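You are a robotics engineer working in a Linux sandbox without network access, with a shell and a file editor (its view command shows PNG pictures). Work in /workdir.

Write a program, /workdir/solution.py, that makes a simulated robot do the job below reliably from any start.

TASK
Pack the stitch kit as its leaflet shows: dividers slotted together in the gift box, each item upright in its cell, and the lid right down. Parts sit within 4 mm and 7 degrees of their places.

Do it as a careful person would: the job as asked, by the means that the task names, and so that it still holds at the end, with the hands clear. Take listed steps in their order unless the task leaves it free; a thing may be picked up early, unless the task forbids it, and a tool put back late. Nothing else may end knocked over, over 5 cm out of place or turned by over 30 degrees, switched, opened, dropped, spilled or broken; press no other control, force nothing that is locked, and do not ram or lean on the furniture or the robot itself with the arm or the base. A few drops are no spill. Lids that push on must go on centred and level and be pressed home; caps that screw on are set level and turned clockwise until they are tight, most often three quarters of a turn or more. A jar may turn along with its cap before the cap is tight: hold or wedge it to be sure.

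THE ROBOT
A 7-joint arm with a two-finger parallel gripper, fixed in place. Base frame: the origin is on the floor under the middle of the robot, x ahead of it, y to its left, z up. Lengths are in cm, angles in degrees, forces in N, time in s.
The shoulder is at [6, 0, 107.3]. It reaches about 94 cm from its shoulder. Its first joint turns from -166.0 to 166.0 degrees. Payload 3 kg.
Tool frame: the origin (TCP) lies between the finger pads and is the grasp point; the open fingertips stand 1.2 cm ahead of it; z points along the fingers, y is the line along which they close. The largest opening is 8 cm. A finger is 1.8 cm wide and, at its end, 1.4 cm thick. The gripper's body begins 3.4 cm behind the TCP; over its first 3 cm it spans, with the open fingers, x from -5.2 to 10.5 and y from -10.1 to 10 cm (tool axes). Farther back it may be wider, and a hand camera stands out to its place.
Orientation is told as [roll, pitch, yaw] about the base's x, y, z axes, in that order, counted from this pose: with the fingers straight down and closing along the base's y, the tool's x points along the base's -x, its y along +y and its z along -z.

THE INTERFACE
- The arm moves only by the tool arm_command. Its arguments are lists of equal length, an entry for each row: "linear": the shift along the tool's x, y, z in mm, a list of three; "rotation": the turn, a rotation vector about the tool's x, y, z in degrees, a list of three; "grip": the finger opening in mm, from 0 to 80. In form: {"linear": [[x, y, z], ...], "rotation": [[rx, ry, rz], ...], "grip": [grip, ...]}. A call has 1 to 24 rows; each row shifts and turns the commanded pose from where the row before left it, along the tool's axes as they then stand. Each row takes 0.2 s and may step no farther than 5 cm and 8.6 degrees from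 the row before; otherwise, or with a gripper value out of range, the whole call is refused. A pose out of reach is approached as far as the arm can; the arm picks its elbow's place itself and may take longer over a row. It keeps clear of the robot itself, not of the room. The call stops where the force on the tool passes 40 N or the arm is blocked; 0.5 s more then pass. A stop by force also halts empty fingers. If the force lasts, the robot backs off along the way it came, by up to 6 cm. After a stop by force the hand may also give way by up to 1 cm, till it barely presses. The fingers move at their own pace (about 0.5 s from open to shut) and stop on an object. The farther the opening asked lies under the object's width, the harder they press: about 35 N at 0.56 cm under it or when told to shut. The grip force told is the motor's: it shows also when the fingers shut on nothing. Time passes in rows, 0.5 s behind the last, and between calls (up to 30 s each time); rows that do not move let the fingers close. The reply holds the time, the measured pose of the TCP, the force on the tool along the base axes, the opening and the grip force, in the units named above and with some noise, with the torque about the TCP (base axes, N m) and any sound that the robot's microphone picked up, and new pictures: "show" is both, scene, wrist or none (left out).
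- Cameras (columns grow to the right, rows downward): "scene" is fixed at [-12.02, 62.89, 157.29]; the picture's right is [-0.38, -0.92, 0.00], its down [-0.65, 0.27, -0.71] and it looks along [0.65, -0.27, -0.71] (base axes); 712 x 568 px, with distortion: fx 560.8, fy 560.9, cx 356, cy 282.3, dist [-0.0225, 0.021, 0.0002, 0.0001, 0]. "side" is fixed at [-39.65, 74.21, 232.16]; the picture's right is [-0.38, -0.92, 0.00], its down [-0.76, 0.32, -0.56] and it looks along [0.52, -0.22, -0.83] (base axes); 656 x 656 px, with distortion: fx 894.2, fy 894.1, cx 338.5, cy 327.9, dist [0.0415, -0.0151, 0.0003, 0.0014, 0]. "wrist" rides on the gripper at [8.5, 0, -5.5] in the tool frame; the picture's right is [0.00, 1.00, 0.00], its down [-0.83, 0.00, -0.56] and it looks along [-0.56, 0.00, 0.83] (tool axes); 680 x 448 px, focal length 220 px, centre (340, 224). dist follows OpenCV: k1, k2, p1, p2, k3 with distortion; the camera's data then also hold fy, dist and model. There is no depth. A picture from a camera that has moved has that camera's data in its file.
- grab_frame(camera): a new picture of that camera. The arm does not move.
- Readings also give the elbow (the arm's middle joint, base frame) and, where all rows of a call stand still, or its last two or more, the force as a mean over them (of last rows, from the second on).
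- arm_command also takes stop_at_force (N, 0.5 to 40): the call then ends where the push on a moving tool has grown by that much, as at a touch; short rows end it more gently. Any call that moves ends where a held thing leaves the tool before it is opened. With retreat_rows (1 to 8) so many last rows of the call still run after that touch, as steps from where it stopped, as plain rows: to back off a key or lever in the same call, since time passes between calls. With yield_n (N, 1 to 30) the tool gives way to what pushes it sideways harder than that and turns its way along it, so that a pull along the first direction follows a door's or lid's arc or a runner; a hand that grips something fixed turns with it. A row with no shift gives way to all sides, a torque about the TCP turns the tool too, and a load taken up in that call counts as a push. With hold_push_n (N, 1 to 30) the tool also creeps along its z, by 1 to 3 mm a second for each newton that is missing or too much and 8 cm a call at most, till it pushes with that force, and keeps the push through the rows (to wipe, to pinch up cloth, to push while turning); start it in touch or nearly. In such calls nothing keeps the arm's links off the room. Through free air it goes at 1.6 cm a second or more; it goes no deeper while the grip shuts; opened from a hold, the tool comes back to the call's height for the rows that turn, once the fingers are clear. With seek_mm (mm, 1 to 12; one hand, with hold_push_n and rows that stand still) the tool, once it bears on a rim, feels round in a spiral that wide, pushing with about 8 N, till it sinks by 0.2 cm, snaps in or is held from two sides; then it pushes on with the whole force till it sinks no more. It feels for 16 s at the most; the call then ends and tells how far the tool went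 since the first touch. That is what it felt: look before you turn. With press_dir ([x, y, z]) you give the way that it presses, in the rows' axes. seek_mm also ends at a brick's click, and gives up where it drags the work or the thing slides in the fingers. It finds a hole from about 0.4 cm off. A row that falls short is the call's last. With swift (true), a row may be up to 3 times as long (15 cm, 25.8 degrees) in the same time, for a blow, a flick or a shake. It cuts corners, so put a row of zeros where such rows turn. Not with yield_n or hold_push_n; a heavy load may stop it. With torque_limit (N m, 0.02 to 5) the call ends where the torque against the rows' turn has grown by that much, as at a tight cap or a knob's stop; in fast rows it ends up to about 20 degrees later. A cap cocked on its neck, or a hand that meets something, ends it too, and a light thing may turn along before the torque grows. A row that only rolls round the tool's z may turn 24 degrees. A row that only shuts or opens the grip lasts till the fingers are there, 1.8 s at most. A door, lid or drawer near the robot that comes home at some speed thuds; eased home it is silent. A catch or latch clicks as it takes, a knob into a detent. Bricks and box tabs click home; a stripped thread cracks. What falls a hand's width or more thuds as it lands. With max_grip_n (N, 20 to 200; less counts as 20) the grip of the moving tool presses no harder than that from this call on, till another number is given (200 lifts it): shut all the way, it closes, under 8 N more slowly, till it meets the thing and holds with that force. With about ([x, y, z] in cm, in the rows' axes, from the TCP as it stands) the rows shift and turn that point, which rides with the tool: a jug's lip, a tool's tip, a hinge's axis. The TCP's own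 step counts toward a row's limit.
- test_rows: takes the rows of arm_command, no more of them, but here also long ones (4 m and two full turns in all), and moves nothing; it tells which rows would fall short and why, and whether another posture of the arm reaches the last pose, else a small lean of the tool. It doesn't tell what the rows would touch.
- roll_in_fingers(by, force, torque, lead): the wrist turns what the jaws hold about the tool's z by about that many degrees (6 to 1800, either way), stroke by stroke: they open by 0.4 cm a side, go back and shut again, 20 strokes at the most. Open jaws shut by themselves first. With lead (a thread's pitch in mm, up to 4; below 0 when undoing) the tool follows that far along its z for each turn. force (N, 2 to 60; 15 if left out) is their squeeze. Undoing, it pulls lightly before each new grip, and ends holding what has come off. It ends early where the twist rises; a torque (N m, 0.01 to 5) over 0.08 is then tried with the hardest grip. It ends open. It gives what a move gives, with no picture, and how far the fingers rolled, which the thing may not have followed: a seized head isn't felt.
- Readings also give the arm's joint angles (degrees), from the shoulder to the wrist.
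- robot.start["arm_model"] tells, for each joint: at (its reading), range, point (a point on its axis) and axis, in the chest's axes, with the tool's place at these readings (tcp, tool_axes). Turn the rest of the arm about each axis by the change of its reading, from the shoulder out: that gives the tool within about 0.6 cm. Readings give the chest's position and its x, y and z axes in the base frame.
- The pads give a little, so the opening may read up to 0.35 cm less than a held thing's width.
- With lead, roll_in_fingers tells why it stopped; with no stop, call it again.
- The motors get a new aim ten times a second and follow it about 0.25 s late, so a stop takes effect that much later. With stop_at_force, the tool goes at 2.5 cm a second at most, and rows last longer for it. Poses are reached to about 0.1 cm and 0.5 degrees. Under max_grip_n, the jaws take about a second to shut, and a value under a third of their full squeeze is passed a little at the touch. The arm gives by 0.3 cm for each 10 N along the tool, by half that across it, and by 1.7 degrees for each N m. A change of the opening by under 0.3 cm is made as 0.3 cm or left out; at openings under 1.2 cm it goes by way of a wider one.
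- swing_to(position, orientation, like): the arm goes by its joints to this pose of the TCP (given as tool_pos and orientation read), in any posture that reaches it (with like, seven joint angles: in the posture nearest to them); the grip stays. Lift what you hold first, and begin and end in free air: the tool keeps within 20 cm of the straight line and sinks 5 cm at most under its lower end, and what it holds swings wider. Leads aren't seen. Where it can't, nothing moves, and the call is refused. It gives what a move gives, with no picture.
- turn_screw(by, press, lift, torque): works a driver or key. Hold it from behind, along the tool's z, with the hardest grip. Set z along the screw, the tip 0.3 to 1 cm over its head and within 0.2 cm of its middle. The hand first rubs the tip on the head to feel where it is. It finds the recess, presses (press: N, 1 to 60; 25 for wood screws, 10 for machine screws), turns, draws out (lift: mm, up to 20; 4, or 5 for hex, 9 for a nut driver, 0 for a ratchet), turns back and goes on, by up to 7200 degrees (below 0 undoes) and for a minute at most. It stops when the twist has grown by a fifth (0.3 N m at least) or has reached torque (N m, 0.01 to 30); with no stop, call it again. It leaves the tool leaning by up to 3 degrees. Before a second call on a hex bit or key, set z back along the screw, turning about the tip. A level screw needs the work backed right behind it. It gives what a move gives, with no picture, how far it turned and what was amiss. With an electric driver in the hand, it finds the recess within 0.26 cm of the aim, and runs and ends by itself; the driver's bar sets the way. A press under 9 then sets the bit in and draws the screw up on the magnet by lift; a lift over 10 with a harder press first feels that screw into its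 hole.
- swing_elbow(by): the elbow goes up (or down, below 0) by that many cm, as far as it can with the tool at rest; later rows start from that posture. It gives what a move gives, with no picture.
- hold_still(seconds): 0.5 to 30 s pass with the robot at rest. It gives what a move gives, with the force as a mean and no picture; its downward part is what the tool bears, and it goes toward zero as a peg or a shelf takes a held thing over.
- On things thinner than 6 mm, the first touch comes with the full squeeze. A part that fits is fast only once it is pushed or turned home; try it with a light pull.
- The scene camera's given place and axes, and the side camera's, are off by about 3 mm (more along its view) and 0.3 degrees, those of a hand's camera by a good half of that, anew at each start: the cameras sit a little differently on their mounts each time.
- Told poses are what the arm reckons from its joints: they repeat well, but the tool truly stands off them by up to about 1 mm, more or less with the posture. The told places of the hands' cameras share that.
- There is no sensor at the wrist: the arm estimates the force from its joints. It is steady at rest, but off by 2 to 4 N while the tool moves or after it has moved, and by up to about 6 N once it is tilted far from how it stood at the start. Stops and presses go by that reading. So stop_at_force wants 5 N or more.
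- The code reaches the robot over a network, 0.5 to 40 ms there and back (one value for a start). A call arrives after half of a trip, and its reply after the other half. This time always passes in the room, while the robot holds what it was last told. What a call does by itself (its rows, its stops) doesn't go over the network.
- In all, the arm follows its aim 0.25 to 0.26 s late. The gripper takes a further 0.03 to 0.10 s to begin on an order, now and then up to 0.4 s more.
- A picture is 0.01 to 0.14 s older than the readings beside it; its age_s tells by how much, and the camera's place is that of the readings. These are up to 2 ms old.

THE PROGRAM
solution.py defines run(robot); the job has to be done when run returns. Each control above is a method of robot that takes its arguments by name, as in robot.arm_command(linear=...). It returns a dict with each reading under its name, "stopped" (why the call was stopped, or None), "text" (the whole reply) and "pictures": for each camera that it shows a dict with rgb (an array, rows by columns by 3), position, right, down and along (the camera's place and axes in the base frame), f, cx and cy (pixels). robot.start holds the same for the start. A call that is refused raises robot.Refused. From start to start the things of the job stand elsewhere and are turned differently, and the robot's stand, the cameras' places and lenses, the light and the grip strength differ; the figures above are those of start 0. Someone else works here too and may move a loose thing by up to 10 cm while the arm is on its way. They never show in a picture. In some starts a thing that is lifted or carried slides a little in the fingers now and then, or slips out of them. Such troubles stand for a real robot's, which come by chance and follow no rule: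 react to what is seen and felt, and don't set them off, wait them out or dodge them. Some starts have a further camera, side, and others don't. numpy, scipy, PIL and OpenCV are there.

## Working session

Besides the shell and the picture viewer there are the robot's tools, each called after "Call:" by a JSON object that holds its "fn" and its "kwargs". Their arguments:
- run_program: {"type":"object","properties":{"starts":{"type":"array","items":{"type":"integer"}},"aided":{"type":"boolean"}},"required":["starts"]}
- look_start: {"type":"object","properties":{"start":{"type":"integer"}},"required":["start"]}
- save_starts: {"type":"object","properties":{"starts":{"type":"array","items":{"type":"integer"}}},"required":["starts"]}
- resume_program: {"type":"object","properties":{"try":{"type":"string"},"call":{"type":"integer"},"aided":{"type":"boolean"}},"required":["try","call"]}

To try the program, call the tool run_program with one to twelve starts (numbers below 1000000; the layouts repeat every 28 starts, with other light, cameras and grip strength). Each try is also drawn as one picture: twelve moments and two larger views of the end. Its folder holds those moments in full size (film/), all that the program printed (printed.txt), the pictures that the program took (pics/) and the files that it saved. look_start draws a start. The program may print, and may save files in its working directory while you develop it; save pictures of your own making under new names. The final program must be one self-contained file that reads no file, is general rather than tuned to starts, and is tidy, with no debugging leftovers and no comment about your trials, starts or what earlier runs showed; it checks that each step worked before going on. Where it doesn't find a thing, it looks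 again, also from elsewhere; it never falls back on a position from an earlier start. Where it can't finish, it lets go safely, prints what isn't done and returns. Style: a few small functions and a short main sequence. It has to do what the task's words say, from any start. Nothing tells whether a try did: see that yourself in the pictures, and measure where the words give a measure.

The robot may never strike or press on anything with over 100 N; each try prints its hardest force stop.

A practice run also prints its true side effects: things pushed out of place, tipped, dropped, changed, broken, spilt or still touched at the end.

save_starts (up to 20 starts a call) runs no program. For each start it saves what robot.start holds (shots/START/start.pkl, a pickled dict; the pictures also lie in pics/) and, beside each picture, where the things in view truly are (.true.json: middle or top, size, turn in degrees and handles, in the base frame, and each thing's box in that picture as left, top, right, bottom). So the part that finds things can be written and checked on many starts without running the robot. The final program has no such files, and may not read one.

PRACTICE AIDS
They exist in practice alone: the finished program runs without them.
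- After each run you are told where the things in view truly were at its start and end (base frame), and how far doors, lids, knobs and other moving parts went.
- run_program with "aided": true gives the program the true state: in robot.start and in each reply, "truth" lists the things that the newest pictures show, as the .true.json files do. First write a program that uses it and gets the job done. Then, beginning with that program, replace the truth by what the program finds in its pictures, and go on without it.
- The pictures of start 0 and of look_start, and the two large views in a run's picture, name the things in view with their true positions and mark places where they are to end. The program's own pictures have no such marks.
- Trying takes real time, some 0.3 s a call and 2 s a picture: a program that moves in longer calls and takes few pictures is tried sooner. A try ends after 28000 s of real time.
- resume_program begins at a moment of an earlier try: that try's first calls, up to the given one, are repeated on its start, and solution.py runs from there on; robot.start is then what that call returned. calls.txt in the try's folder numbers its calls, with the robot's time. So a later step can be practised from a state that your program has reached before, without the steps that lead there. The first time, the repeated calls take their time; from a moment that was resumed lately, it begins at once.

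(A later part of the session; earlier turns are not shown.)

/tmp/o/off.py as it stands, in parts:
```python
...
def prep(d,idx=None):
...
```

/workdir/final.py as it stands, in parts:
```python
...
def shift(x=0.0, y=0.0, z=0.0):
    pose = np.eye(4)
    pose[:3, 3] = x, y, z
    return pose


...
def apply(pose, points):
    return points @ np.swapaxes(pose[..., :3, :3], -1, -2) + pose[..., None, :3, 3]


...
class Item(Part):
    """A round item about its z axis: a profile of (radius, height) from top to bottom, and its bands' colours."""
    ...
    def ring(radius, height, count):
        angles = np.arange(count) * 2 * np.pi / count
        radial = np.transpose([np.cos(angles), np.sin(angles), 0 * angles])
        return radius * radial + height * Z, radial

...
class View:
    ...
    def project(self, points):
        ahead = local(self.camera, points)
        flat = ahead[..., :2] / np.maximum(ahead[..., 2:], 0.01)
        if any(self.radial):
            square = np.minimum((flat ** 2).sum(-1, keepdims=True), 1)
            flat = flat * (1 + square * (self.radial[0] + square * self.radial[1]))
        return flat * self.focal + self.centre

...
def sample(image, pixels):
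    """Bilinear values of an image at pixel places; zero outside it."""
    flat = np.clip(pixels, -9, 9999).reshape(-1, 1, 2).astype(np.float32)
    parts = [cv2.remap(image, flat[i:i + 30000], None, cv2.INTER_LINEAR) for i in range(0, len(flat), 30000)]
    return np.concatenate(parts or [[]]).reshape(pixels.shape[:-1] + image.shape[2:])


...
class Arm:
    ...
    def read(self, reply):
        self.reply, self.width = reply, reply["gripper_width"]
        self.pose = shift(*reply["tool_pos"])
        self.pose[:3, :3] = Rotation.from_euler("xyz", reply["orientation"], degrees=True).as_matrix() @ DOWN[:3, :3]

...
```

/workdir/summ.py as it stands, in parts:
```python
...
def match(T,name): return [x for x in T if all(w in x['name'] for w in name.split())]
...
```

Call:
{"fn": "run_program", "kwargs": {"starts": [9,10,11,13,14,15], "aided": true}}

```text
start 9: the program ran to its end; ended at 559 s after 243 calls; force stops 0; side effects: none; picture: runs/020_start9/film.png
truly, at the start (base frame, cm): teal gift box middle [52.7, 45.6, 77.2], turned -45.0 degrees; long divider middle [43.1, 36.1, 76.4], turned -45.0 degrees; short divider middle [58.7, 26.9, 76.4], turned 45.0 degrees; short divider middle [62.4, 23.2, 76.4], turned 45.0 degrees; short divider middle [66.0, 19.5, 76.4], turned 45.0 degrees; short divider middle [69.7, 15.8, 76.4], turned 45.0 degrees; red thread spool middle [17.6, 66.4, 76.8], turned -95.0 degrees; yellow thread spool middle [34.3, 61.9, 76.8], turned -66.0 degrees; green thread spool middle [35.1, 37.2, 76.8], turned 12.0 degrees; blue thread spool middle [20.9, 56.1, 76.8], turned 45.0 degrees; purple thread spool middle [42.2, 70.3, 76.8], turned 161.0 degrees; black thread spool middle [35.9, 72.0, 76.8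], turned -37.0 degrees; pink bead pot middle [31.8, 77.9, 76.7], turned 113.0 degrees; brass thimble middle [22.3, 60.0, 76.0], turned -38.0 degrees; orange tape measure middle [24.7, 49.4, 75.7], turned 136.0 degrees; silver pin tin middle [11.9, 59.3, 75.5], turned -152.0 degrees
truly, at the end (base frame, cm): teal gift box middle [53.0, 45.9, 77.2], turned -45.0 degrees; long divider middle [53.1, 45.9, 76.8], turned -45.0 degrees; short divider middle [57.6, 41.4, 76.8], turned 45.0 degrees; short divider middle [48.4, 50.4, 76.8], turned 45.0 degrees; short divider middle [51.5, 47.4, 76.8], turned 45.0 degrees; short divider middle [54.6, 44.3, 76.8], turned 45.0 degrees; red thread spool middle [48.8, 53.8, 77.2], turned -125.0 degrees; yellow thread spool middle [51.8, 50.8, 77.2], turned -80.0 degrees; green thread spool middle [54.9, 47.9, 77.2], turned 12.0 degrees; blue thread spool middle [57.9, 44.9, 77.2], turned 14.0 degrees; purple thread spool middle [61.0, 41.8, 77.2], turned 146.0 degrees; black thread spool middle [57.2, 37.8, 77.2], turned -52.0 degrees; pink bead pot middle [45.0, 50.0, 77.1], turned 82.0 degrees; brass thimble middle [51.0, 43.9, 76.4], turned -67.0 degrees; orange tape measure middle [54.1, 40.9, 76.1], turned 106.0 degrees; silver pin tin middle [48.0, 46.9, 76.1], turned 61.0 degrees
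The kit is packed.

start 10: the program ran to its end; ended at 612 s after 253 calls; force stops 0; side effects: none; picture: runs/020_start10/film.png
truly, at the start (base frame, cm): teal gift box middle [59.8, 38.5, 77.2], turned -45.0 degrees; long divider middle [50.2, 29.0, 76.4], turned -45.0 degrees; short divider middle [65.8, 19.8, 76.4], turned 45.0 degrees; short divider middle [69.4, 16.1, 76.4], turned 45.0 degrees; short divider middle [73.1, 12.4, 76.4], turned 45.0 degrees; short divider middle [76.8, 8.8, 76.4], turned 45.0 degrees; red thread spool middle [28.7, 58.3, 76.8], turned 143.0 degrees; yellow thread spool middle [31.1, 65.8, 76.8], turned 12.0 degrees; green thread spool middle [51.1, 64.1, 76.8], turned 136.0 degrees; blue thread spool middle [38.0, 68.8, 76.8], turned -76.0 degrees; purple thread spool middle [49.5, 52.7, 76.8], turned 149.0 degrees; black thread spool middle [42.6, 45.2, 76.8], turned 149.0 degrees; pink bead pot middle [43.1, 29.5, 76.7], turned 57.0 degrees; brass thimble middle [41.3, 50.6, 76.0], turned 65.0 degrees; orange tape measure middle [22.4, 52.0, 75.7], turned -81.0 degrees; silver pin tin middle [49.1, 72.0, 75.5], turned 142.0 degrees
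truly, at the end (base frame, cm): teal gift box middle [60.3, 38.7, 77.2], turned -45.0 degrees; long divider middle [60.4, 38.7, 76.8], turned -45.0 degrees; short divider middle [55.8, 43.3, 76.8], turned 45.0 degrees; short divider middle [64.9, 34.1, 76.8], turned 44.0 degrees; short divider middle [58.9, 40.2, 76.8], turned 45.0 degrees; short divider middle [62.0, 37.1, 76.8], turned 45.0 degrees; red thread spool middle [56.2, 46.7, 77.2], turned 113.0 degrees; yellow thread spool middle [59.3, 43.7, 77.2], turned -17.0 degrees; green thread spool middle [62.3, 40.6, 77.2], turned 121.0 degrees; blue thread spool middle [65.4, 37.5, 77.2], turned -91.0 degrees; purple thread spool middle [68.5, 34.4, 77.2], turned 148.0 degrees; black thread spool middle [64.4, 30.6, 77.2], turned 148.0 degrees; pink bead pot middle [52.3, 42.9, 77.1], turned 57.0 degrees; brass thimble middle [58.4, 36.7, 76.4], turned 51.0 degrees; orange tape measure middle [61.4, 33.7, 76.1], turned -111.0 degrees; silver pin tin middle [55.3, 39.8, 76.1], turned -50.0 degrees
The kit is packed.

start 11: the program ran to its end; ended at 616 s after 268 calls; force stops 0; side effects: none; picture: runs/020_start11/film.png
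truly, at the start (base frame, cm): teal gift box middle [63.3, 35.0, 77.2], turned -45.0 degrees; long divider middle [53.7, 25.5, 76.4], turned -45.0 degrees; short divider middle [69.3, 16.3, 76.4], turned 45.0 degrees; short divider middle [73.0, 12.6, 76.4], turned 45.0 degrees; short divider middle [76.7, 8.9, 76.4], turned 45.0 degrees; short divider middle [80.3, 5.2, 76.4], turned 45.0 degrees; red thread spool middle [48.1, 68.4, 76.8], turned 17.0 degrees; yellow thread spool middle [55.7, 18.0, 76.8], turned 150.0 degrees; green thread spool middle [43.2, 49.7, 76.8], turned -131.0 degrees; blue thread spool middle [48.5, 60.5, 76.8], turned 172.0 degrees; purple thread spool middle [47.5, 38.2, 76.8], turned 143.0 degrees; black thread spool middle [38.7, 64.1, 76.8], turned 12.0 degrees; pink bead pot middle [78.3, 35.4, 76.7], turned -26.0 degrees; brass thimble middle [44.3, 28.3, 76.0], turned 87.0 degrees; orange tape measure middle [34.3, 57.5, 75.7], turned -179.0 degrees; silver pin tin middle [54.0, 55.9, 75.7], turned 137.0 degrees
truly, at the end (base frame, cm): teal gift box middle [58.9, 31.5, 77.2], turned -49.0 degrees; long divider middle [59.0, 31.5, 76.8], turned -49.0 degrees; short divider middle [57.6, 33.2, 76.8], turned 41.0 degrees; short divider middle [54.8, 36.4, 76.8], turned 41.0 degrees; short divider middle [60.4, 29.9, 76.8], turned 41.0 degrees; short divider middle [63.2, 26.6, 76.8], turned 41.0 degrees; red thread spool middle [55.4, 39.8, 77.2], turned -1.0 degrees; yellow thread spool middle [58.1, 36.5, 77.2], turned 178.0 degrees; green thread spool middle [60.9, 33.3, 77.2], turned -149.0 degrees; blue thread spool middle [63.8, 30.1, 77.2], turned 154.0 degrees; purple thread spool middle [66.7, 26.8, 77.2], turned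 140.0 degrees; black thread spool middle [62.5, 23.2, 77.2], turned -90.0 degrees; pink bead pot middle [51.2, 36.3, 77.1], turned -15.0 degrees; brass thimble middle [56.8, 29.8, 76.4], turned 98.0 degrees; orange tape measure middle [59.6, 26.5, 76.1], turned 162.0 degrees; silver pin tin middle [54.0, 32.9, 76.1], turned 133.0 degrees
The kit is packed.

start 13: the program ran to its end; ended at 625 s after 210 calls; force stops 0; side effects: none; picture: runs/020_start13/film.png
truly, at the start (base frame, cm): teal gift box middle [63.3, 35.0, 77.2], turned -45.0 degrees; long divider middle [53.4, 25.1, 76.4], turned -45.0 degrees; short divider middle [68.9, 15.9, 76.4], turned 45.0 degrees; short divider middle [72.6, 12.2, 76.4], turned 45.0 degrees; short divider middle [76.3, 8.5, 76.4], turned 45.0 degrees; short divider middle [79.9, 4.8, 76.4], turned 45.0 degrees; red thread spool middle [50.0, 68.1, 76.8], turned 165.0 degrees; yellow thread spool middle [53.3, 57.3, 76.8], turned -86.0 degrees; green thread spool middle [39.7, 53.5, 76.8], turned 164.0 degrees; blue thread spool middle [44.0, 63.9, 76.8], turned 43.0 degrees; purple thread spool middle [23.1, 51.1, 76.8], turned -114.0 degrees; black thread spool middle [78.9, 37.3, 76.8], turned 122.0 degrees; pink bead pot middle [34.7, 39.7, 76.7], turned -141.0 degrees; brass thimble middle [39.9, 32.1, 76.0], turned 165.0 degrees; orange tape measure middle [35.9, 59.7, 75.7], turned -161.0 degrees; silver pin tin middle [52.0, 49.0, 75.7], turned -82.0 degrees
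truly, at the end (base frame, cm): teal gift box middle [63.6, 35.2, 77.2], turned -45.0 degrees; long divider middle [63.6, 35.3, 76.8], turned -45.0 degrees; short divider middle [59.0, 39.8, 76.8], turned 45.0 degrees; short divider middle [68.1, 30.7, 76.8], turned 45.0 degrees; short divider middle [62.1, 36.8, 76.8], turned 45.0 degrees; short divider middle [65.1, 33.8, 76.8], turned 45.0 degrees; red thread spool middle [50.1, 68.1, 76.8], turned 165.0 degrees; yellow thread spool middle [62.5, 40.1, 77.2], turned -86.0 degrees; green thread spool middle [65.6, 37.1, 77.2], turned 149.0 degrees; blue thread spool middle [68.5, 34.1, 77.2], turned 28.0 degrees; purple thread spool middle [71.6, 31.1, 77.2], turned -144.0 degrees; black thread spool middle [78.9, 37.3, 76.8], turned 122.0 degrees; pink bead pot middle [34.7, 39.7, 76.7], turned -141.0 degrees; brass thimble middle [39.9, 32.1, 76.0], turned 165.0 degrees; orange tape measure middle [35.9, 59.7, 75.7], turned -161.0 degrees; silver pin tin middle [52.0, 49.0, 75.7], turned -82.0 degrees
Not finished, as the fingers cannot get at the yellow spool. Not packed: lid, yellow spool, red spool, pin tin, tape measure, thimble, bead pot, black spool, white tin

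start 14: the program ran to its end; ended at 598 s after 256 calls; force stops 0; side effects: none; picture: runs/020_start14/film.png
truly, at the start (base frame, cm): teal gift box middle [63.3, 35.0, 77.2], turned -45.0 degrees; long divider middle [53.7, 25.4, 76.4], turned -45.0 degrees; short divider middle [69.3, 16.2, 76.4], turned 45.0 degrees; short divider middle [73.0, 12.6, 76.4], turned 45.0 degrees; short divider middle [76.7, 8.9, 76.4], turned 45.0 degrees; short divider middle [80.3, 5.2, 76.4], turned 45.0 degrees; red thread spool middle [34.4, 39.4, 76.8], turned -31.0 degrees; yellow thread spool middle [22.9, 55.8, 75.4], turned -140.0 degrees; green thread spool middle [38.4, 59.9, 76.8], turned 20.0 degrees; blue thread spool middle [31.6, 53.0, 76.8], turned 94.0 degrees; purple thread spool middle [37.5, 43.0, 76.8], turned 121.0 degrees; black thread spool middle [28.9, 45.1, 76.8], turned -47.0 degrees; pink bead pot middle [60.7, 26.0, 76.7], turned -121.0 degrees; brass thimble middle [45.4, 36.2, 76.0], turned 82.0 degrees; orange tape measure middle [46.8, 65.3, 75.7], turned -129.0 degrees; silver pin tin middle [54.5, 65.6, 75.7], turned -51.0 degrees
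truly, at the end (base frame, cm): teal gift box middle [63.5, 35.0, 77.2], turned -45.0 degrees; long divider middle [63.6, 35.0, 76.8], turned -44.0 degrees; short divider middle [59.0, 39.5, 76.8], turned 45.0 degrees; short divider middle [68.1, 30.5, 76.8], turned 45.0 degrees; short divider middle [62.0, 36.5, 76.8], turned 46.0 degrees; short divider middle [65.1, 33.6, 76.8], turned 45.0 degrees; red thread spool middle [59.3, 42.9, 77.2], turned -46.0 degrees; yellow thread spool middle [62.5, 40.0, 77.2], turned 173.0 degrees; green thread spool middle [65.5, 37.0, 77.2], turned 5.0 degrees; blue thread spool middle [68.5, 34.0, 77.2], turned 79.0 degrees; purple thread spool middle [71.6, 30.9, 77.2], turned 106.0 degrees; black thread spool middle [67.7, 26.8, 77.2], turned -61.0 degrees; pink bead pot middle [55.5, 39.0, 77.1], turned -106.0 degrees; brass thimble middle [61.6, 33.0, 76.4], turned 83.0 degrees; orange tape measure middle [64.7, 30.0, 76.1], turned -144.0 degrees; silver pin tin middle [58.4, 36.0, 76.1], turned -66.0 degrees
The kit is packed.

start 15: the program ran to its end; ended at 563 s after 241 calls; force stops 0; side effects: none; picture: runs/020_start15/film.png
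truly, at the start (base frame, cm): teal gift box middle [56.2, 27.9, 77.2], turned -45.0 degrees; long divider middle [46.7, 18.4, 76.4], turned -45.0 degrees; short divider middle [62.2, 9.2, 76.4], turned 45.0 degrees; short divider middle [65.9, 5.5, 76.4], turned 45.0 degrees; short divider middle [69.6, 1.8, 76.4], turned 45.0 degrees; short divider middle [73.3, -1.8, 76.4], turned 45.0 degrees; red thread spool middle [31.7, 53.4, 76.8], turned 32.0 degrees; yellow thread spool middle [24.8, 40.1, 76.8], turned 55.0 degrees; green thread spool middle [49.8, 53.3, 76.8], turned 33.0 degrees; blue thread spool middle [42.5, 59.6, 76.8], turned -73.0 degrees; purple thread spool middle [41.3, 53.0, 76.8], turned 141.0 degrees; black thread spool middle [22.0, 49.4, 76.8], turned -124.0 degrees; pink bead pot middle [45.5, 25.0, 76.7], turned -6.0 degrees; brass thimble middle [32.5, 44.6, 76.0], turned -62.0 degrees; orange tape measure middle [25.2, 31.2, 75.4], turned 119.0 degrees; silver pin tin middle [45.0, 49.8, 75.7], turned 151.0 degrees
truly, at the end (base frame, cm): teal gift box middle [56.4, 28.1, 77.2], turned -46.0 degrees; long divider middle [56.4, 28.1, 76.8], turned -46.0 degrees; short divider middle [51.9, 32.8, 76.8], turned 45.0 degrees; short divider middle [60.9, 23.5, 76.8], turned 44.0 degrees; short divider middle [57.9, 26.6, 76.8], turned 44.0 degrees; short divider middle [54.9, 29.7, 76.8], turned 45.0 degrees; red thread spool middle [52.4, 36.2, 77.2], turned 16.0 degrees; yellow thread spool middle [55.4, 33.1, 77.2], turned 40.0 degrees; green thread spool middle [58.3, 30.0, 77.2], turned 33.0 degrees; blue thread spool middle [61.4, 27.0, 77.2], turned -87.0 degrees; purple thread spool middle [64.4, 23.9, 77.2], turned 125.0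 degrees; black thread spool middle [60.5, 20.0, 77.2], turned -153.0 degrees; pink bead pot middle [48.4, 32.3, 77.1], turned 9.0 degrees; brass thimble middle [54.3, 26.2, 76.4], turned -77.0 degrees; orange tape measure middle [57.5, 23.2, 76.1], turned 118.0 degrees; silver pin tin middle [51.4, 29.3, 76.1], turned 151.0 degrees
The kit is packed.
```

```bash
cd /workdir && export OMP_NUM_THREADS=1 OPENBLAS_NUM_THREADS=1 && python summ.py 020
```

```text
== 020_start10 254 calls The kit is packed.
 [9] found pin tin 0.49 [-14.02 22.88 -4.6 ] 0.00 ERR 18.5 truetilt 31
 [94] STOP in row 7: the held thing left the tool; the comma F=[0.6, 0.2, -1.0] z=[64.86, 46.75, 85.33]
 [94] LOST purple spool
 [102] follow purple spool 0.01 [ 0.01 -0.24 0 0 0 0 ]
 [102] then 0.71 [ 0.93 -5.64 -0.05 0 0 -90.02]
 [157] plan pin tin inf
 [159] follow pin tin 0.16 [ 0.25 0.39 0 0 0 0 ]
 [159] then 0.57 [-6.88 17.96 0.14 0.11 30.76 -0.48]
 [159] plan pin tin 24.00
 [159] plan pin tin 24.00
 [160] follow pin tin 0.65 [ 0.18 0.68 -0.2 0.38 0.22 -0.82]
 [160] then 0.65 [ 0.18 0.68 -0.2 0.38 0.22 -0.82]
 [160] plan pin tin 28.38
 [162] take pin tin 0.06 [ 0.74 0 1.12 0 48. 0 ]
 [163]   truth: in hand silver pin tin off [ 0.4   0.01 -0.46] tilt 30
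 [164]   truth: in hand silver pin tin off [ 0.48 -0.03 -0.47] tilt 30
 [165]   truth: in hand silver pin tin off [ 0.39  0.03 -0.45] tilt 31
 [166]   truth: in hand silver pin tin off [ 0.4   0.02 -0.42] tilt 0
 [167]   truth: in hand silver pin tin off [ 0.46 -0.01 -0.49] tilt 0
 [168] put down pin tin -0.17 0 [32.6 50.94 75.78 0 0. 62.43]
 [168]   truth: in hand silver pin tin off [ 0.4   0.04 -0.4 ] tilt 0
 [237] lid plan [ 0 2.66 1.15 0 23.49 178.46]
 [238] lid plan [ 0 2.66 1.15 0 23.49 178.46]
 [240] take lid -0.02 [ 0 2.66 1.15 0 23.49 178.46]
 [248] STOP in row 9: the force on the tool changed by as muc F=[-1.6, 0.3, -0.8] z=[62.18, 40.42, 80.95]
 [248] lid -0.09 [ 0 -0.07 0.07 0.32 0.57 0.1 ]
 [249] STOP in row 4: the force on the tool changed by as muc F=[-4.1, -1.2, 2.4] z=[62.21, 40.49, 80.93]
 [249] pressed -0.11
 [252] lid on 0.84 [ 0.21 0.25 -0.04 -0.38 -0.02 -0.19]
== 020_start11 269 calls The kit is packed.
 [193] STOP in row 12: the held thing left the tool; the comm F=[-0.7, 0.7, 0.8] z=[54.13, 22.97, 85.31]
 [193] LOST black spool
 [199] found black spool 0.77 [-4.55 -8.92 -3.24] 90.00
 [199] plan black spool 22.00
 [200] plan black spool 22.00
 [202] take black spool 0.07 [ 0.81 0 0.59 0 54. 0 ]
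 [207] put down black spool -0.11 0 [40.35 46.06 76.84 0 0. 53.28]
 [232] lid plan [ 0 2.66 1.15 0 23.49 178.46]
 [233] lid plan [ 0 2.66 1.15 0 23.49 178.46]
 [235] take lid 0.01 [ 0 2.66 1.15 0 23.49 178.46]
 [238]   truth: teal gift box moved [-4.6 -3.4  0. ] tilt 0 yaw -49.0
 [239] follow gift box 0.02 [-0.04 -0.46 0 0 0. 0.81]
 [239] then 0.14 [ -1.12 -5.29 0 0. 0 179.66]
 [240] follow gift box 0.05 [-0.02 -0.51 0 0 0. 0.81]
 [240] then 0.34 [ 2.44 -5.81 -0.03 0 0. 176.33]
 [246] follow gift box 0.15 [-0.54 -0.44 0 0. 0 -2.07]
 [246] then 0.82 [-0.8 -5.61 0.02 0 0 -3.54]
 [251] STOP in row 5: the force on the tool changed by as muc F=[0.4, 2.2, 0.3] z=[60.91, 33.37, 82.39]
 [251] lid 1.27 [ 0 0.28 -1.24 -0.01 -0.01 -0.18]
 [257] STOP in row 5: the force on the tool changed by as muc F=[-2.1, 2.5, -0.4] z=[61.2, 33.5, 82.52]
 [257] lid 1.37 [ 0.1 0.25 -1.35 -0.14 -0.04 0.32]
 [263] lid -0.20 [ 0 -0.09 0.19 0.21 0.24 0.08]
 [264] STOP in row 4: the force on the tool changed by as muc F=[-0.8, 0.5, 4.8] z=[60.96, 33.22, 80.98]
 [264] pressed -0.17
 [267] lid on 0.84 [ 0.26 0.04 -0.08 -0.12 -0.02 -0.07]
== 020_start13 211 calls Not finished, as the fingers cannot get at the yellow spool. Not packed: lid, yellow spool, red spool, pin tin, tape measure, thimble, bead pot, black spool, white tin
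 [85] STOP in row 5: the force on the tool changed by as muc F=[0.0, -0.6, 0.9] z=[70.04, 32.65, 78.62]
 [133] inspect yellow spool 0.19 [-0.04 0.01 0.01 0 0 0 ]
 [139] found bead pot 0.37 [-23.62 -17.14 -2.77] 0.00
 [139] plan yellow spool 7.70
 [140] plan yellow spool 7.47
 [150] inspect yellow spool 0.19 [-0.03 0.01 0 0. 0 0 ]
 [156] found bead pot 0.36 [-23.65 -17.13 -2.78] 0.00
 [156] plan yellow spool 8.17
 [157] plan yellow spool 7.96
 [167] inspect yellow spool 0.19 [ 0.14 -0.05 0 0. 0 0 ]
 [173] found bead pot 0.38 [-23.65 -17.14 -2.79] 0.00
 [173] plan yellow spool inf
 [174] follow yellow spool 0.18 [-0.11 -0.03 0.01 0 0 0 ]
 [174] then 0.18 [-0.11 -0.03 0.01 0 0 0 ]
 [180] found bead pot 0.36 [-23.65 -17.14 -2.77] 0.00
 [180] plan yellow spool inf
 [181] follow yellow spool 0.19 [-0.1 -0.04 0.01 0 0 0 ]
 [181] then 0.19 [-0.1 -0.04 0.01 0 0 0 ]
 [187] found bead pot 0.29 [12.35 22.06 -4. ] 90.00
 [187] plan yellow spool inf
 [188] follow yellow spool 0.19 [-0.1 -0.02 0.01 0 0 0 ]
 [188] then 0.19 [-0.1 -0.02 0.01 0 0 0 ]
 [194] found bead pot 0.37 [-23.63 -17.13 -2.75] 0.00
 [194] plan yellow spool inf
 [195] follow yellow spool 0.19 [-0.08 -0.04 0.01 0 0 0 ]
 [195] then 0.19 [-0.08 -0.04 0.01 0 0 0 ]
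 [201] plan yellow spool inf
 [202] follow yellow spool 0.19 [-0.09 -0.03 0.01 0 0 0 ]
 [202] then 0.19 [-0.09 -0.03 0.01 0 0 0 ]
 [208] found bead pot 0.36 [-23.65 -17.13 -2.75] 0.00
 [208] plan yellow spool inf
 [209] follow yellow spool 0.19 [-0.07 -0.04 0.01 0 0 0 ]
 [209] then 0.19 [-0.07 -0.04 0.01 0 0 0 ]
== 020_start14 257 calls The kit is packed.
 [9] found yellow spool 0.78 [-43.26 -13.84 -4.18] 90.00 ERR 0.1 truetilt 90
 [9] found thimble 0.47 [17.38 -5.33 -3.5 ] 0.00 ERR 31.6 truetilt 0
 [121] plan yellow spool 23.00
 [122] plan yellow spool 23.00
 [124] take yellow spool 0.12 [ -0.67 0 2.24 0 -42. 0 ]
 [129] STOP in row 5: the force on the tool changed by as muc F=[1.0, -0.3, 0.5] z=[42.76, 42.62, 79.25]
 [129] put down yellow spool 0.16 0 [43.22 43.2 76.82 0 0. 49.25]
 [177] follow thimble 0.09 [-0.05 -0.22 0 0 0 0 ]
 [177] then 0.37 [-19.31 6.78 2.48 14.21 28.89 6.71]
 [228] lid plan [ 0 2.66 1.15 0 23.49 178.46]
 [229] lid plan [ 0 2.66 1.15 0 23.49 178.46]
 [231] take lid 0.04 [ 0 2.66 1.15 0 23.49 178.46]
 [239] STOP in row 4: the force on the tool changed by as muc F=[1.7, 0.7, 1.6] z=[65.32, 36.95, 82.44]
 [239] lid 1.30 [-0.01 0.3 -1.27 -0.08 -0.01 0.09]
 [245] STOP in row 5: the force on the tool changed by as muc F=[0.0, 0.8, 0.9] z=[65.54, 37.12, 82.46]
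 [245] lid 1.32 [ 0.08 0.22 -1.3 -0.28 -0.2 0.12]
 [251] lid -0.09 [ 0.02 -0.09 0.08 0.32 0.25 -0.06]
 [252] STOP in row 5: the force on the tool changed by as muc F=[2.1, 1.0, 2.2] z=[65.34, 36.9, 81.03]
 [252] pressed -0.11
 [255] lid on 0.84 [ 0.27 0.11 0 -0.01 -0.02 0.13]
== 020_start15 242 calls The kit is packed.
 [9] found tape measure 0.66 [-24.24 -19.64 -3.99] 20.88 ERR 0.1 truetilt 23
 [154] plan tape measure 13.00
 [155] plan tape measure 13.00
 [210] lid plan [ 0 0. 1.4 0 0 0 ]
 [211] lid plan [ 0 0. 1.4 0 0 180. ]
 [214] STOP in row 12: the force on the tool changed by as mu F=[-0.2, -2.4, 3.4] z=[78.98, 11.73, 79.42]
 [214] take lid 1.32 [ 0 0. 1.4 0 0 180. ]
 [217] lid plan [ 0 2.66 1.15 0 23.49 178.46]
 [219] follow lid 0.00 [-0.02 -0.45 0 0. 0 2.15]
 [219] then 0.28 [ -2.54 -2.07 0.02 0 0 -179.7 ]
 [225] lid plan [ 0 0. 1.4 0 0 0 ]
 [226] lid plan [ 0 0. 1.4 0 0 0 ]
 [236] STOP in row 8: the force on the tool changed by as muc F=[2.4, -1.9, 3.1] z=[56.31, 28.12, 81.12]
 [236] lid 0.04 [-0.05 0.04 -0.04 -0.14 -0.19 -0.29]
 [237] STOP in row 4: the force on the tool changed by as muc F=[1.0, -1.8, 1.8] z=[56.31, 28.11, 81.12]
 [237] pressed 0.04
 [240] lid on 0.84 [-0.03 0.07 -0.01 -0.26 0.13 0.25]
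== 020_start9 244 calls The kit is packed.
 [9] found pin tin 0.60 [-38.61 -19.18 -4.06] 31.02 ERR 0.1 truetilt 30
 [143] plan pin tin 13.00
 [144] plan pin tin 13.00
 [148]   truth: in hand silver pin tin off [-0.2   0.01 -0.3 ] tilt 29
 [149]   truth: in hand silver pin tin off [-0.24  0.02 -0.29] tilt 29
 [151] held pin tin 0.23 0.81 [ 0.44 0 0.16 0.04 -2.28 -0.26] SLID
 [153] drop pin tin 0.04 [-0.01 0.44 5.91 1.83 -1.77 89.51]
 [157] STOP in row 6: the force on the tool changed by as muc F=[-1.1, 2.5, 3.1] z=[33.92, 52.02, 76.51]
 [157] put down pin tin -0.12 1 [33.99 52.38 75.83 0 0. 91.61]
 [226] lid plan [ 0 0. 1.4 0 0 0 ]
 [227] lid plan [ 0 0. 1.4 0 0 180. ]
 [238] STOP in row 9: the force on the tool changed by as muc F=[-1.1, 1.2, 2.9] z=[53.23, 45.8, 81.24]
 [238] lid -0.01 [ 0.04 -0.07 0.01 0.03 0.07 0.03]
 [239] STOP in row 4: the force on the tool changed by as muc F=[-0.7, -0.4, 4.8] z=[53.24, 45.8, 81.22]
 [239] pressed -0.03
 [242] lid on 0.84 [ 0.08 0.16 -0.06 -0.33 0 -0.06]
```

View /workdir/runs/020_start9/film.png

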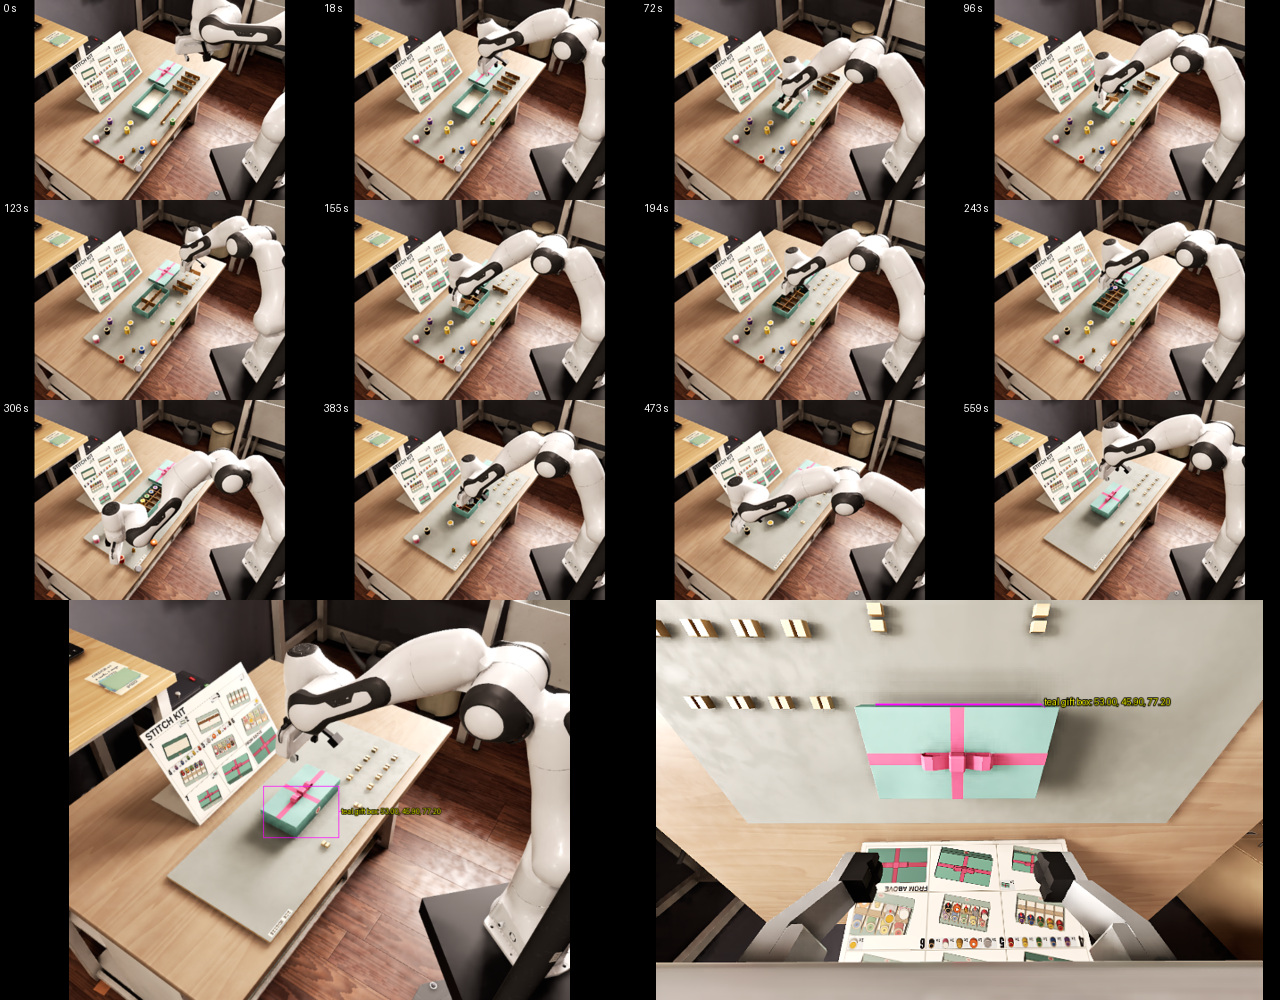

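```bash
cd /workdir && cat sh.py off.py && python sh.py 020_start13 133 139 && sed -n 1,200p runs/020_start13/notes.txt | grep -n "inspect" | head -20
```

```text
"""sh.py RUN call... : wrist pictures (flipped) at these calls"""
from off import *
import sys,glob,os
d=os.path.basename(glob.glob(f'runs/{sys.argv[1]}*')[0]); L=geo.runlog(d); P=geo.runpics(d)
idx=[i for i,(n,a,r) in enumerate(L) if 'wrist' in r['pictures']]
ims=[]
for c in sys.argv[2:]:
    i=min(idx,key=lambda i:abs(i-int(c))); im=np.ascontiguousarray(P[idx.index(i)]['rgb'][::-1,::-1,::-1].astype(np.uint8)); cv2.putText(im,str(i),(5,25),0,.8,(0,255,255),2); ims.append(im)
mont(ims,2,'v/a.png')
"""dev: offline views of a run"""
import geo,importlib,sys,cv2,numpy as np
import solution as S
from solution import *
from mont import mont
def runviews(d):
    L=geo.runlog(d); P=geo.runpics(d); out={}; k=0; mount=CAMERA_MOUNT
    r0=L[0][2]
    pose0=shift(*r0['tool_pos'])@DOWN; bias=spot(pose0-told_camera(P[0])@inv(CAMERA_MOUNT))
    cal=False
    for i,(n,a,r) in enumerate(L):
        if 'wrist' not in r['pictures']: continue
        p=P[k]; k+=1
        assert np.allclose(p['position'],r['pictures']['wrist']['position'],atol=.02),(i,k)
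        p.update({x:r['pictures']['wrist'][x] for x in ('position','right','down','along')})
        out[i]=(p,r)
    bq=0
    for i,(p,r) in list(out.items())[:6]:
        if r['gripper_width']>7.9:
            q,s=fit([View(p,CAMERA_MOUNT)],Pads(r['gripper_width']),np.eye(4),(0.3,0.3,0.3,0.1,0.1,0.15),(12,9,6,4,3,2,2))
            if q>bq: bq=q; mount=inv(s)@CAMERA_MOUNT
    V={}
    for i,(p,r) in out.items():
        pose=shift(*bias)@told_camera(p)@inv(CAMERA_MOUNT); v=View(p,pose@mount)
        for hull in [PALM_HULL]+[(h+r['gripper_width']/2*Y)*(1,sd,1) for h in FINGER_HULLS for sd in (-1,1)]: v.free[v.covered(apply(pose,hull),4)]=0
        v.tool=pose; v.truth=r.get('truth'); v.width=r['gripper_width']; V[i]=v
    return V
def tp(t): return shift(*t['centre'])@turn(Z,t['yaw'])
def tr(v,name): return [tp(t) for t in v.truth if name in t['name']][0]
def draw(v,things,k=2,crop=None,flip=True):
    im=cv2.resize(v.rgb[...,::-1].astype(np.uint8),None,fx=k,fy=k,interpolation=cv2.INTER_CUBIC); A=[]
    for part,pose in things:
        P=v.project(apply(pose,part.edges(local(pose,v.eye))[:,0])); A.append(P)
        for p in np.clip(P,-99,2000): cv2.circle(im,tuple(np.round((p+.5)*k-.5).astype(int)),1,(255,0,255),-1)
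    if crop:
        P=np.concatenate(A); a=np.maximum(P.min(0)-crop,0)*k; b=(P.max(0)+crop)*k; im=im[int(a[1]):int(b[1]),int(a[0]):int(b[0])]
    return np.ascontiguousarray(im[::-1,::-1] if flip else im)
np.set_printoptions(precision=2,suppress=True,linewidth=160)
def pv(T): return np.r_[T[:3,3],rotation_vector(T)]
def prep(d,idx=None):
    idx=idx or (slice(1,4) if d[:3]=='006' else slice(2,7) if d<'011' else slice(2,8))
    V=runviews(d); T=geo.runlog(d)[0][2]['truth']; views=[V[k] for k in list(V)[idx]]
    b=Bench(); tb=tp(T[0])@shift(z=2.3); b.box.pose=tb
    ring=apply(b.box.pose,corners(span(-25,25,2),span(-14,10,2),[-4.6])); ring=ring[b.box.distance(ring)>3]
    g=grey_gains(np.concatenate([v.colours_at(ring) for v in views]))
    for v in V.values(): v.balance(g)
    b.mat.pose=tb@shift(0,-1.6,-4.6)
    return V,T,views,b
def crop(v,part,pose,col,k=4,m=28):
    c=v.project(spot(pose)).round().astype(int)
    if not(0<c[0]<680 and 0<c[1]<448): return np.zeros((2*m*k,4*m*k,3),np.uint8)
    im=draw(v,[(part,pose)],k,flip=False); mp=cv2.resize(cv2.cvtColor(np.uint8(255*v.colour(col)*(v.free>0)),cv2.COLOR_GRAY2BGR),None,fx=k,fy=k)
    f=lambda a:cv2.getRectSubPix(a,(2*m*k,2*m*k),tuple((c*k).astype(float)))[::-1,::-1]
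    return np.hstack([f(im),f(mp)])
S.note=lambda *a:None
35:[23] inspect long divider 0.55 [-0.02 -0.06 -0.04  1.21 -0.02 -0.06]
52:[40] inspect short divider 0.64 [ 0.1  -0.06  0.02  0.18 -0.05  0.24]
67:[56] inspect short divider 0.61 [ 0.05 -0.05  0.04  0.22 -0.03 -0.02]
82:[72] inspect short divider 0.58 [ 0.09 -0.06  0.04  0.86 -0.03  0.21]
97:[89] inspect short divider 0.66 [ 0.06  0.04  0.02  0.26 -0.05 -0.49]
109:[100] inspect purple spool 0.79 [ 0.   -0.02  0.    0.   -0.   -0.  ]
121:[111] inspect blue spool 0.76 [ 0.07 -0.1   0.    0.   -0.   -0.  ]
133:[122] inspect green spool 0.76 [ 0.11  0.    0.    0.   -0.   -0.  ]
145:[133] inspect yellow spool 0.19 [-0.04  0.01  0.01  0.   -0.    0.  ]
161:[150] inspect yellow spool 0.19 [-0.03  0.01  0.    0.   -0.    0.  ]
177:[167] inspect yellow spool 0.19 [ 0.14 -0.05  0.    0.   -0.   -0.  ]
```

View /workdir/v/a.png

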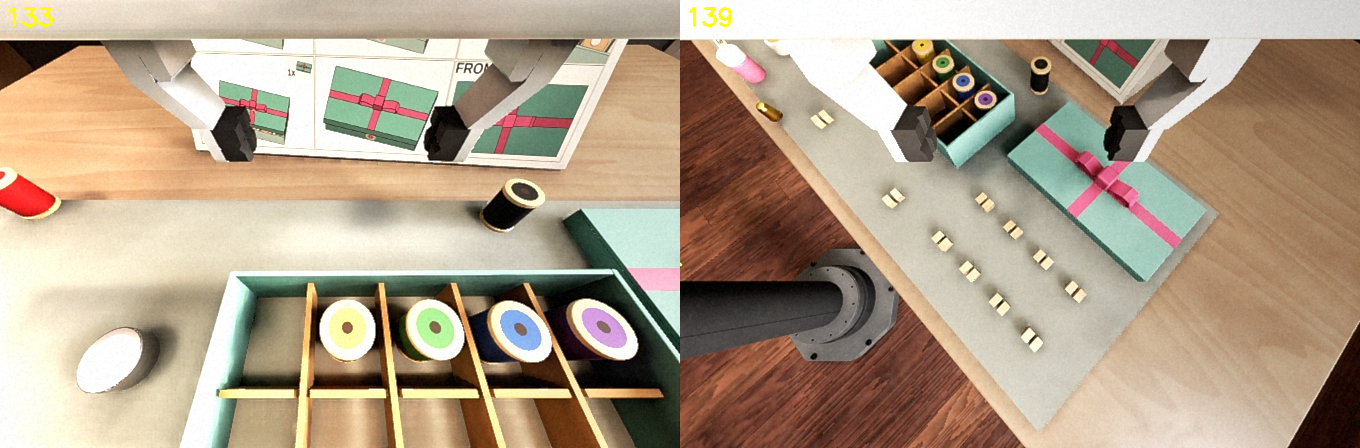

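```bash
cd /workdir && export OMP_NUM_THREADS=1 OPENBLAS_NUM_THREADS=1 && cat geo.py && cat > t21.py <<'E'
"""hsv of item bands at inspections"""
from off import *
import glob,os,re,sys
for d in sorted(sum([[os.path.basename(x) for x in glob.glob(f'runs/{a}*')] for a in sys.argv[1:]],[])):
    V,T,views,b=prep(d); N=open(f'runs/{d}/notes.txt').read().split('\n'); print('==',d,np.array(V[list(V)[3]].hsv[2].mean()).round(2))
    out=[]
    seen=set()
    for n in N:
        m=re.match(r'\[(\d+)\] inspect ([a-z ]+) ([\d.]+)',n)
        if not m or 'divider' in m[2] or m[2] in seen: continue
        seen.add(m[2]); v=V[int(m[1])]; it=[x for x in b.items if x.name==m[2]][0]
        c=[t for t in v.truth if all(w in t['name'] for w in m[2].split())]
        if not c: continue
        pose=shift(*c[0]['centre']); r={'thimble':.3,'white tin':.6,'tape measure':1.2}.get(m[2],.6)
        px=v.project(apply(pose,Item.ring(r,it.half_height,12)[0])); h=[np.median(sample(x,px)) for x in v.hsv]
        out.append(f"{m[2][:6]} {m[3]} {h[0]:.0f}/{h[1]:.2f}/{h[2]:.2f}")
    print('  '+' | '.join(out))
E
python t21.py 020 012
```

```text
import numpy as np, cv2, json, pickle
def unproj(c, px):
    px=np.atleast_2d(np.array(px,float))
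    K=np.array([[c['f'],0,c['cx']],[0,c.get('fy',c['f']),c['cy']],[0,0,1]])
    n=cv2.undistortPoints(px[:,None],K,np.array(c.get('dist',np.zeros(5)),float))[:,0]
    return n[:,:1]*np.array(c['right'])+n[:,1:]*np.array(c['down'])+np.array(c['along'])
def onz(c,px,z):
    d=unproj(c,px); p=np.array(c['position'])
    return p+d*((z-p[2])/d[:,2:])
def proj(c,P):
    P=np.atleast_2d(P)-np.array(c['position'])
    q=np.stack([P@np.array(c['right']),P@np.array(c['down']),P@np.array(c['along'])],-1)
    x,y=q[...,0]/q[...,2],q[...,1]/q[...,2]
    if 'dist' in c:
        k1,k2,p1,p2,k3=c['dist']; r=x*x+y*y; s=1+r*(k1+r*(k2+r*k3))
        x,y=x*s+2*p1*x*y+p2*(r+2*x*x), y*s+p1*(r+2*y*y)+2*p2*x*y
    return np.stack([c['f']*x+c['cx'],c.get('fy',c['f'])*y+c['cy']],-1)
def tri(cs,pxs):
    A=np.zeros((3,3));b=np.zeros(3)
    for c,p in zip(cs,pxs):
        d=unproj(c,p)[0]; d/=np.linalg.norm(d); M=np.eye(3)-np.outer(d,d); A+=M; b+=M@np.array(c['position'])
    return np.linalg.solve(A,b)
def start(s): return pickle.load(open(f'/workdir/shots/{s}/start.pkl','rb'))
def loadpic(f):
    c=json.load(open(f[:-4]+'.json')); c['rgb']=cv2.imread(f)[...,::-1].copy()
    for k in ('position','right','down','along'): c[k]=np.array(c[k])
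    return c
import glob
def runpics(d,cam='wrist'):
    return [loadpic(f) for f in sorted(glob.glob(f'/workdir/runs/{d}/pics/*_{cam}.png'))]
def runlog(d): return pickle.load(open(f'/workdir/runs/{d}/log.pkl','rb'))
== 012_start0 0.65
  purple 0.80 274/0.51/0.84 | blue s 0.80 223/0.64/0.90 | green  0.82 118/0.43/0.74 | yellow 0.79 56/0.62/1.00 | red sp 0.79 359/0.75/0.97 | pin ti 0.68 244/0.10/0.93 | tape m 0.77 23/0.69/0.99 | thimbl 0.60 43/0.63/0.99 | bead p 0.76 180/0.00/1.00 | black  0.76 145/0.10/0.25
== 012_start1 0.62
  purple 0.76 274/0.49/1.00 | blue s 0.74 222/0.64/1.00 | green  0.78 120/0.42/0.80 | yellow 0.78 58/0.60/1.00 | red sp 0.76 359/0.74/1.00 | pin ti 0.71 279/0.08/0.78 | tape m 0.78 18/0.79/0.88 | thimbl 0.74 40/0.75/0.89 | bead p 0.73 180/0.00/1.00 | black  0.77 329/0.10/0.22
== 012_start12 0.68
  purple 0.79 274/0.48/0.83 | blue s 0.82 221/0.63/0.90 | green  0.80 121/0.42/0.69 | yellow 0.81 60/0.58/1.00 | red sp 0.81 359/0.74/0.90 | pin ti 0.74 244/0.07/0.90 | tape m 0.83 23/0.72/0.88 | thimbl 0.66 44/0.71/0.93 | bead p 0.74 180/0.00/1.00 | black  0.60 335/0.08/0.30
== 012_start4 0.63
  purple 0.79 276/0.45/0.83 | blue s 0.79 219/0.59/0.89 | green  0.79 122/0.38/0.77 | yellow 0.80 59/0.55/1.00
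== 012_start6 0.69
  purple 0.79 270/0.54/0.83 | blue s 0.78 223/0.67/0.87 | green  0.77 121/0.40/0.81 | yellow 0.77 57/0.58/0.99 | red sp 0.78 358/0.75/0.92 | pin ti 0.75 248/0.07/0.88 | tape m 0.82 21/0.73/0.95 | thimbl 0.72 49/0.66/0.98 | bead p 0.70 180/0.00/1.00 | black  0.75 324/0.09/0.24
== 012_start8 0.71
  purple 0.79 275/0.47/0.93 | blue s 0.82 221/0.61/0.99 | green  0.81 118/0.39/0.80 | yellow 0.83 60/0.50/1.00 | red sp 0.82 359/0.70/1.00 | pin ti 0.66 256/0.09/0.88 | tape m 0.80 21/0.72/0.89
== 020_start10 0.63
  purple 0.80 274/0.47/0.85 | blue s 0.81 220/0.62/0.91 | green  0.82 122/0.39/0.77 | yellow 0.82 54/0.58/1.00 | red sp 0.80 359/0.72/0.91 | pin ti 0.73 263/0.07/0.86 | tape m 0.78 20/0.73/0.85 | thimbl 0.72 44/0.66/0.97 | bead p 0.75 300/0.00/1.00 | black  0.73 331/0.07/0.26
== 020_start11 0.62
  purple 0.82 274/0.46/0.93 | blue s 0.82 220/0.60/0.94 | green  0.81 119/0.38/0.77 | yellow 0.81 57/0.56/1.00 | red sp 0.80 359/0.71/0.93 | pin ti 0.67 247/0.08/0.84 | tape m 0.82 23/0.70/0.88 | thimbl 0.68 47/0.66/0.86 | bead p 0.73 180/0.01/1.00 | black  0.81 347/0.09/0.21
== 020_start13 0.72
  purple 0.79 279/0.38/1.00 | blue s 0.76 214/0.49/1.00 | green  0.76 117/0.32/0.96 | yellow 0.19 61/0.24/1.00
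== 020_start14 0.68
  purple 0.81 275/0.41/0.89 | blue s 0.81 217/0.57/0.90 | green  0.79 123/0.35/0.79 | yellow 0.84 57/0.53/0.86 | red sp 0.80 358/0.69/0.91 | pin ti 0.71 306/0.04/0.72 | tape m 0.81 21/0.75/0.80 | thimbl 0.80 45/0.69/0.86 | bead p 0.71 231/0.06/1.00 | black  0.74 320/0.07/0.25
== 020_start15 0.69
  purple 0.78 274/0.49/1.00 | blue s 0.78 222/0.63/1.00 | green  0.80 120/0.41/0.81 | yellow 0.81 60/0.54/1.00 | red sp 0.79 358/0.74/1.00 | pin ti 0.74 296/0.07/0.79 | tape m 0.82 19/0.79/1.00 | thimbl 0.75 38/0.76/0.89 | bead p 0.73 180/0.00/1.00 | black  0.71 334/0.09/0.26
== 020_start9 0.64
  purple 0.83 274/0.44/0.99 | blue s 0.84 218/0.57/1.00 | green  0.85 119/0.37/0.79 | yellow 0.86 60/0.53/1.00 | red sp 0.86 358/0.71/0.93 | pin ti 0.73 315/0.07/0.63 | tape m 0.77 20/0.80/0.91 | thimbl 0.68 39/0.77/0.76 | bead p 0.78 199/0.05/1.00 | black  0.68 336/0.09/0.28
```

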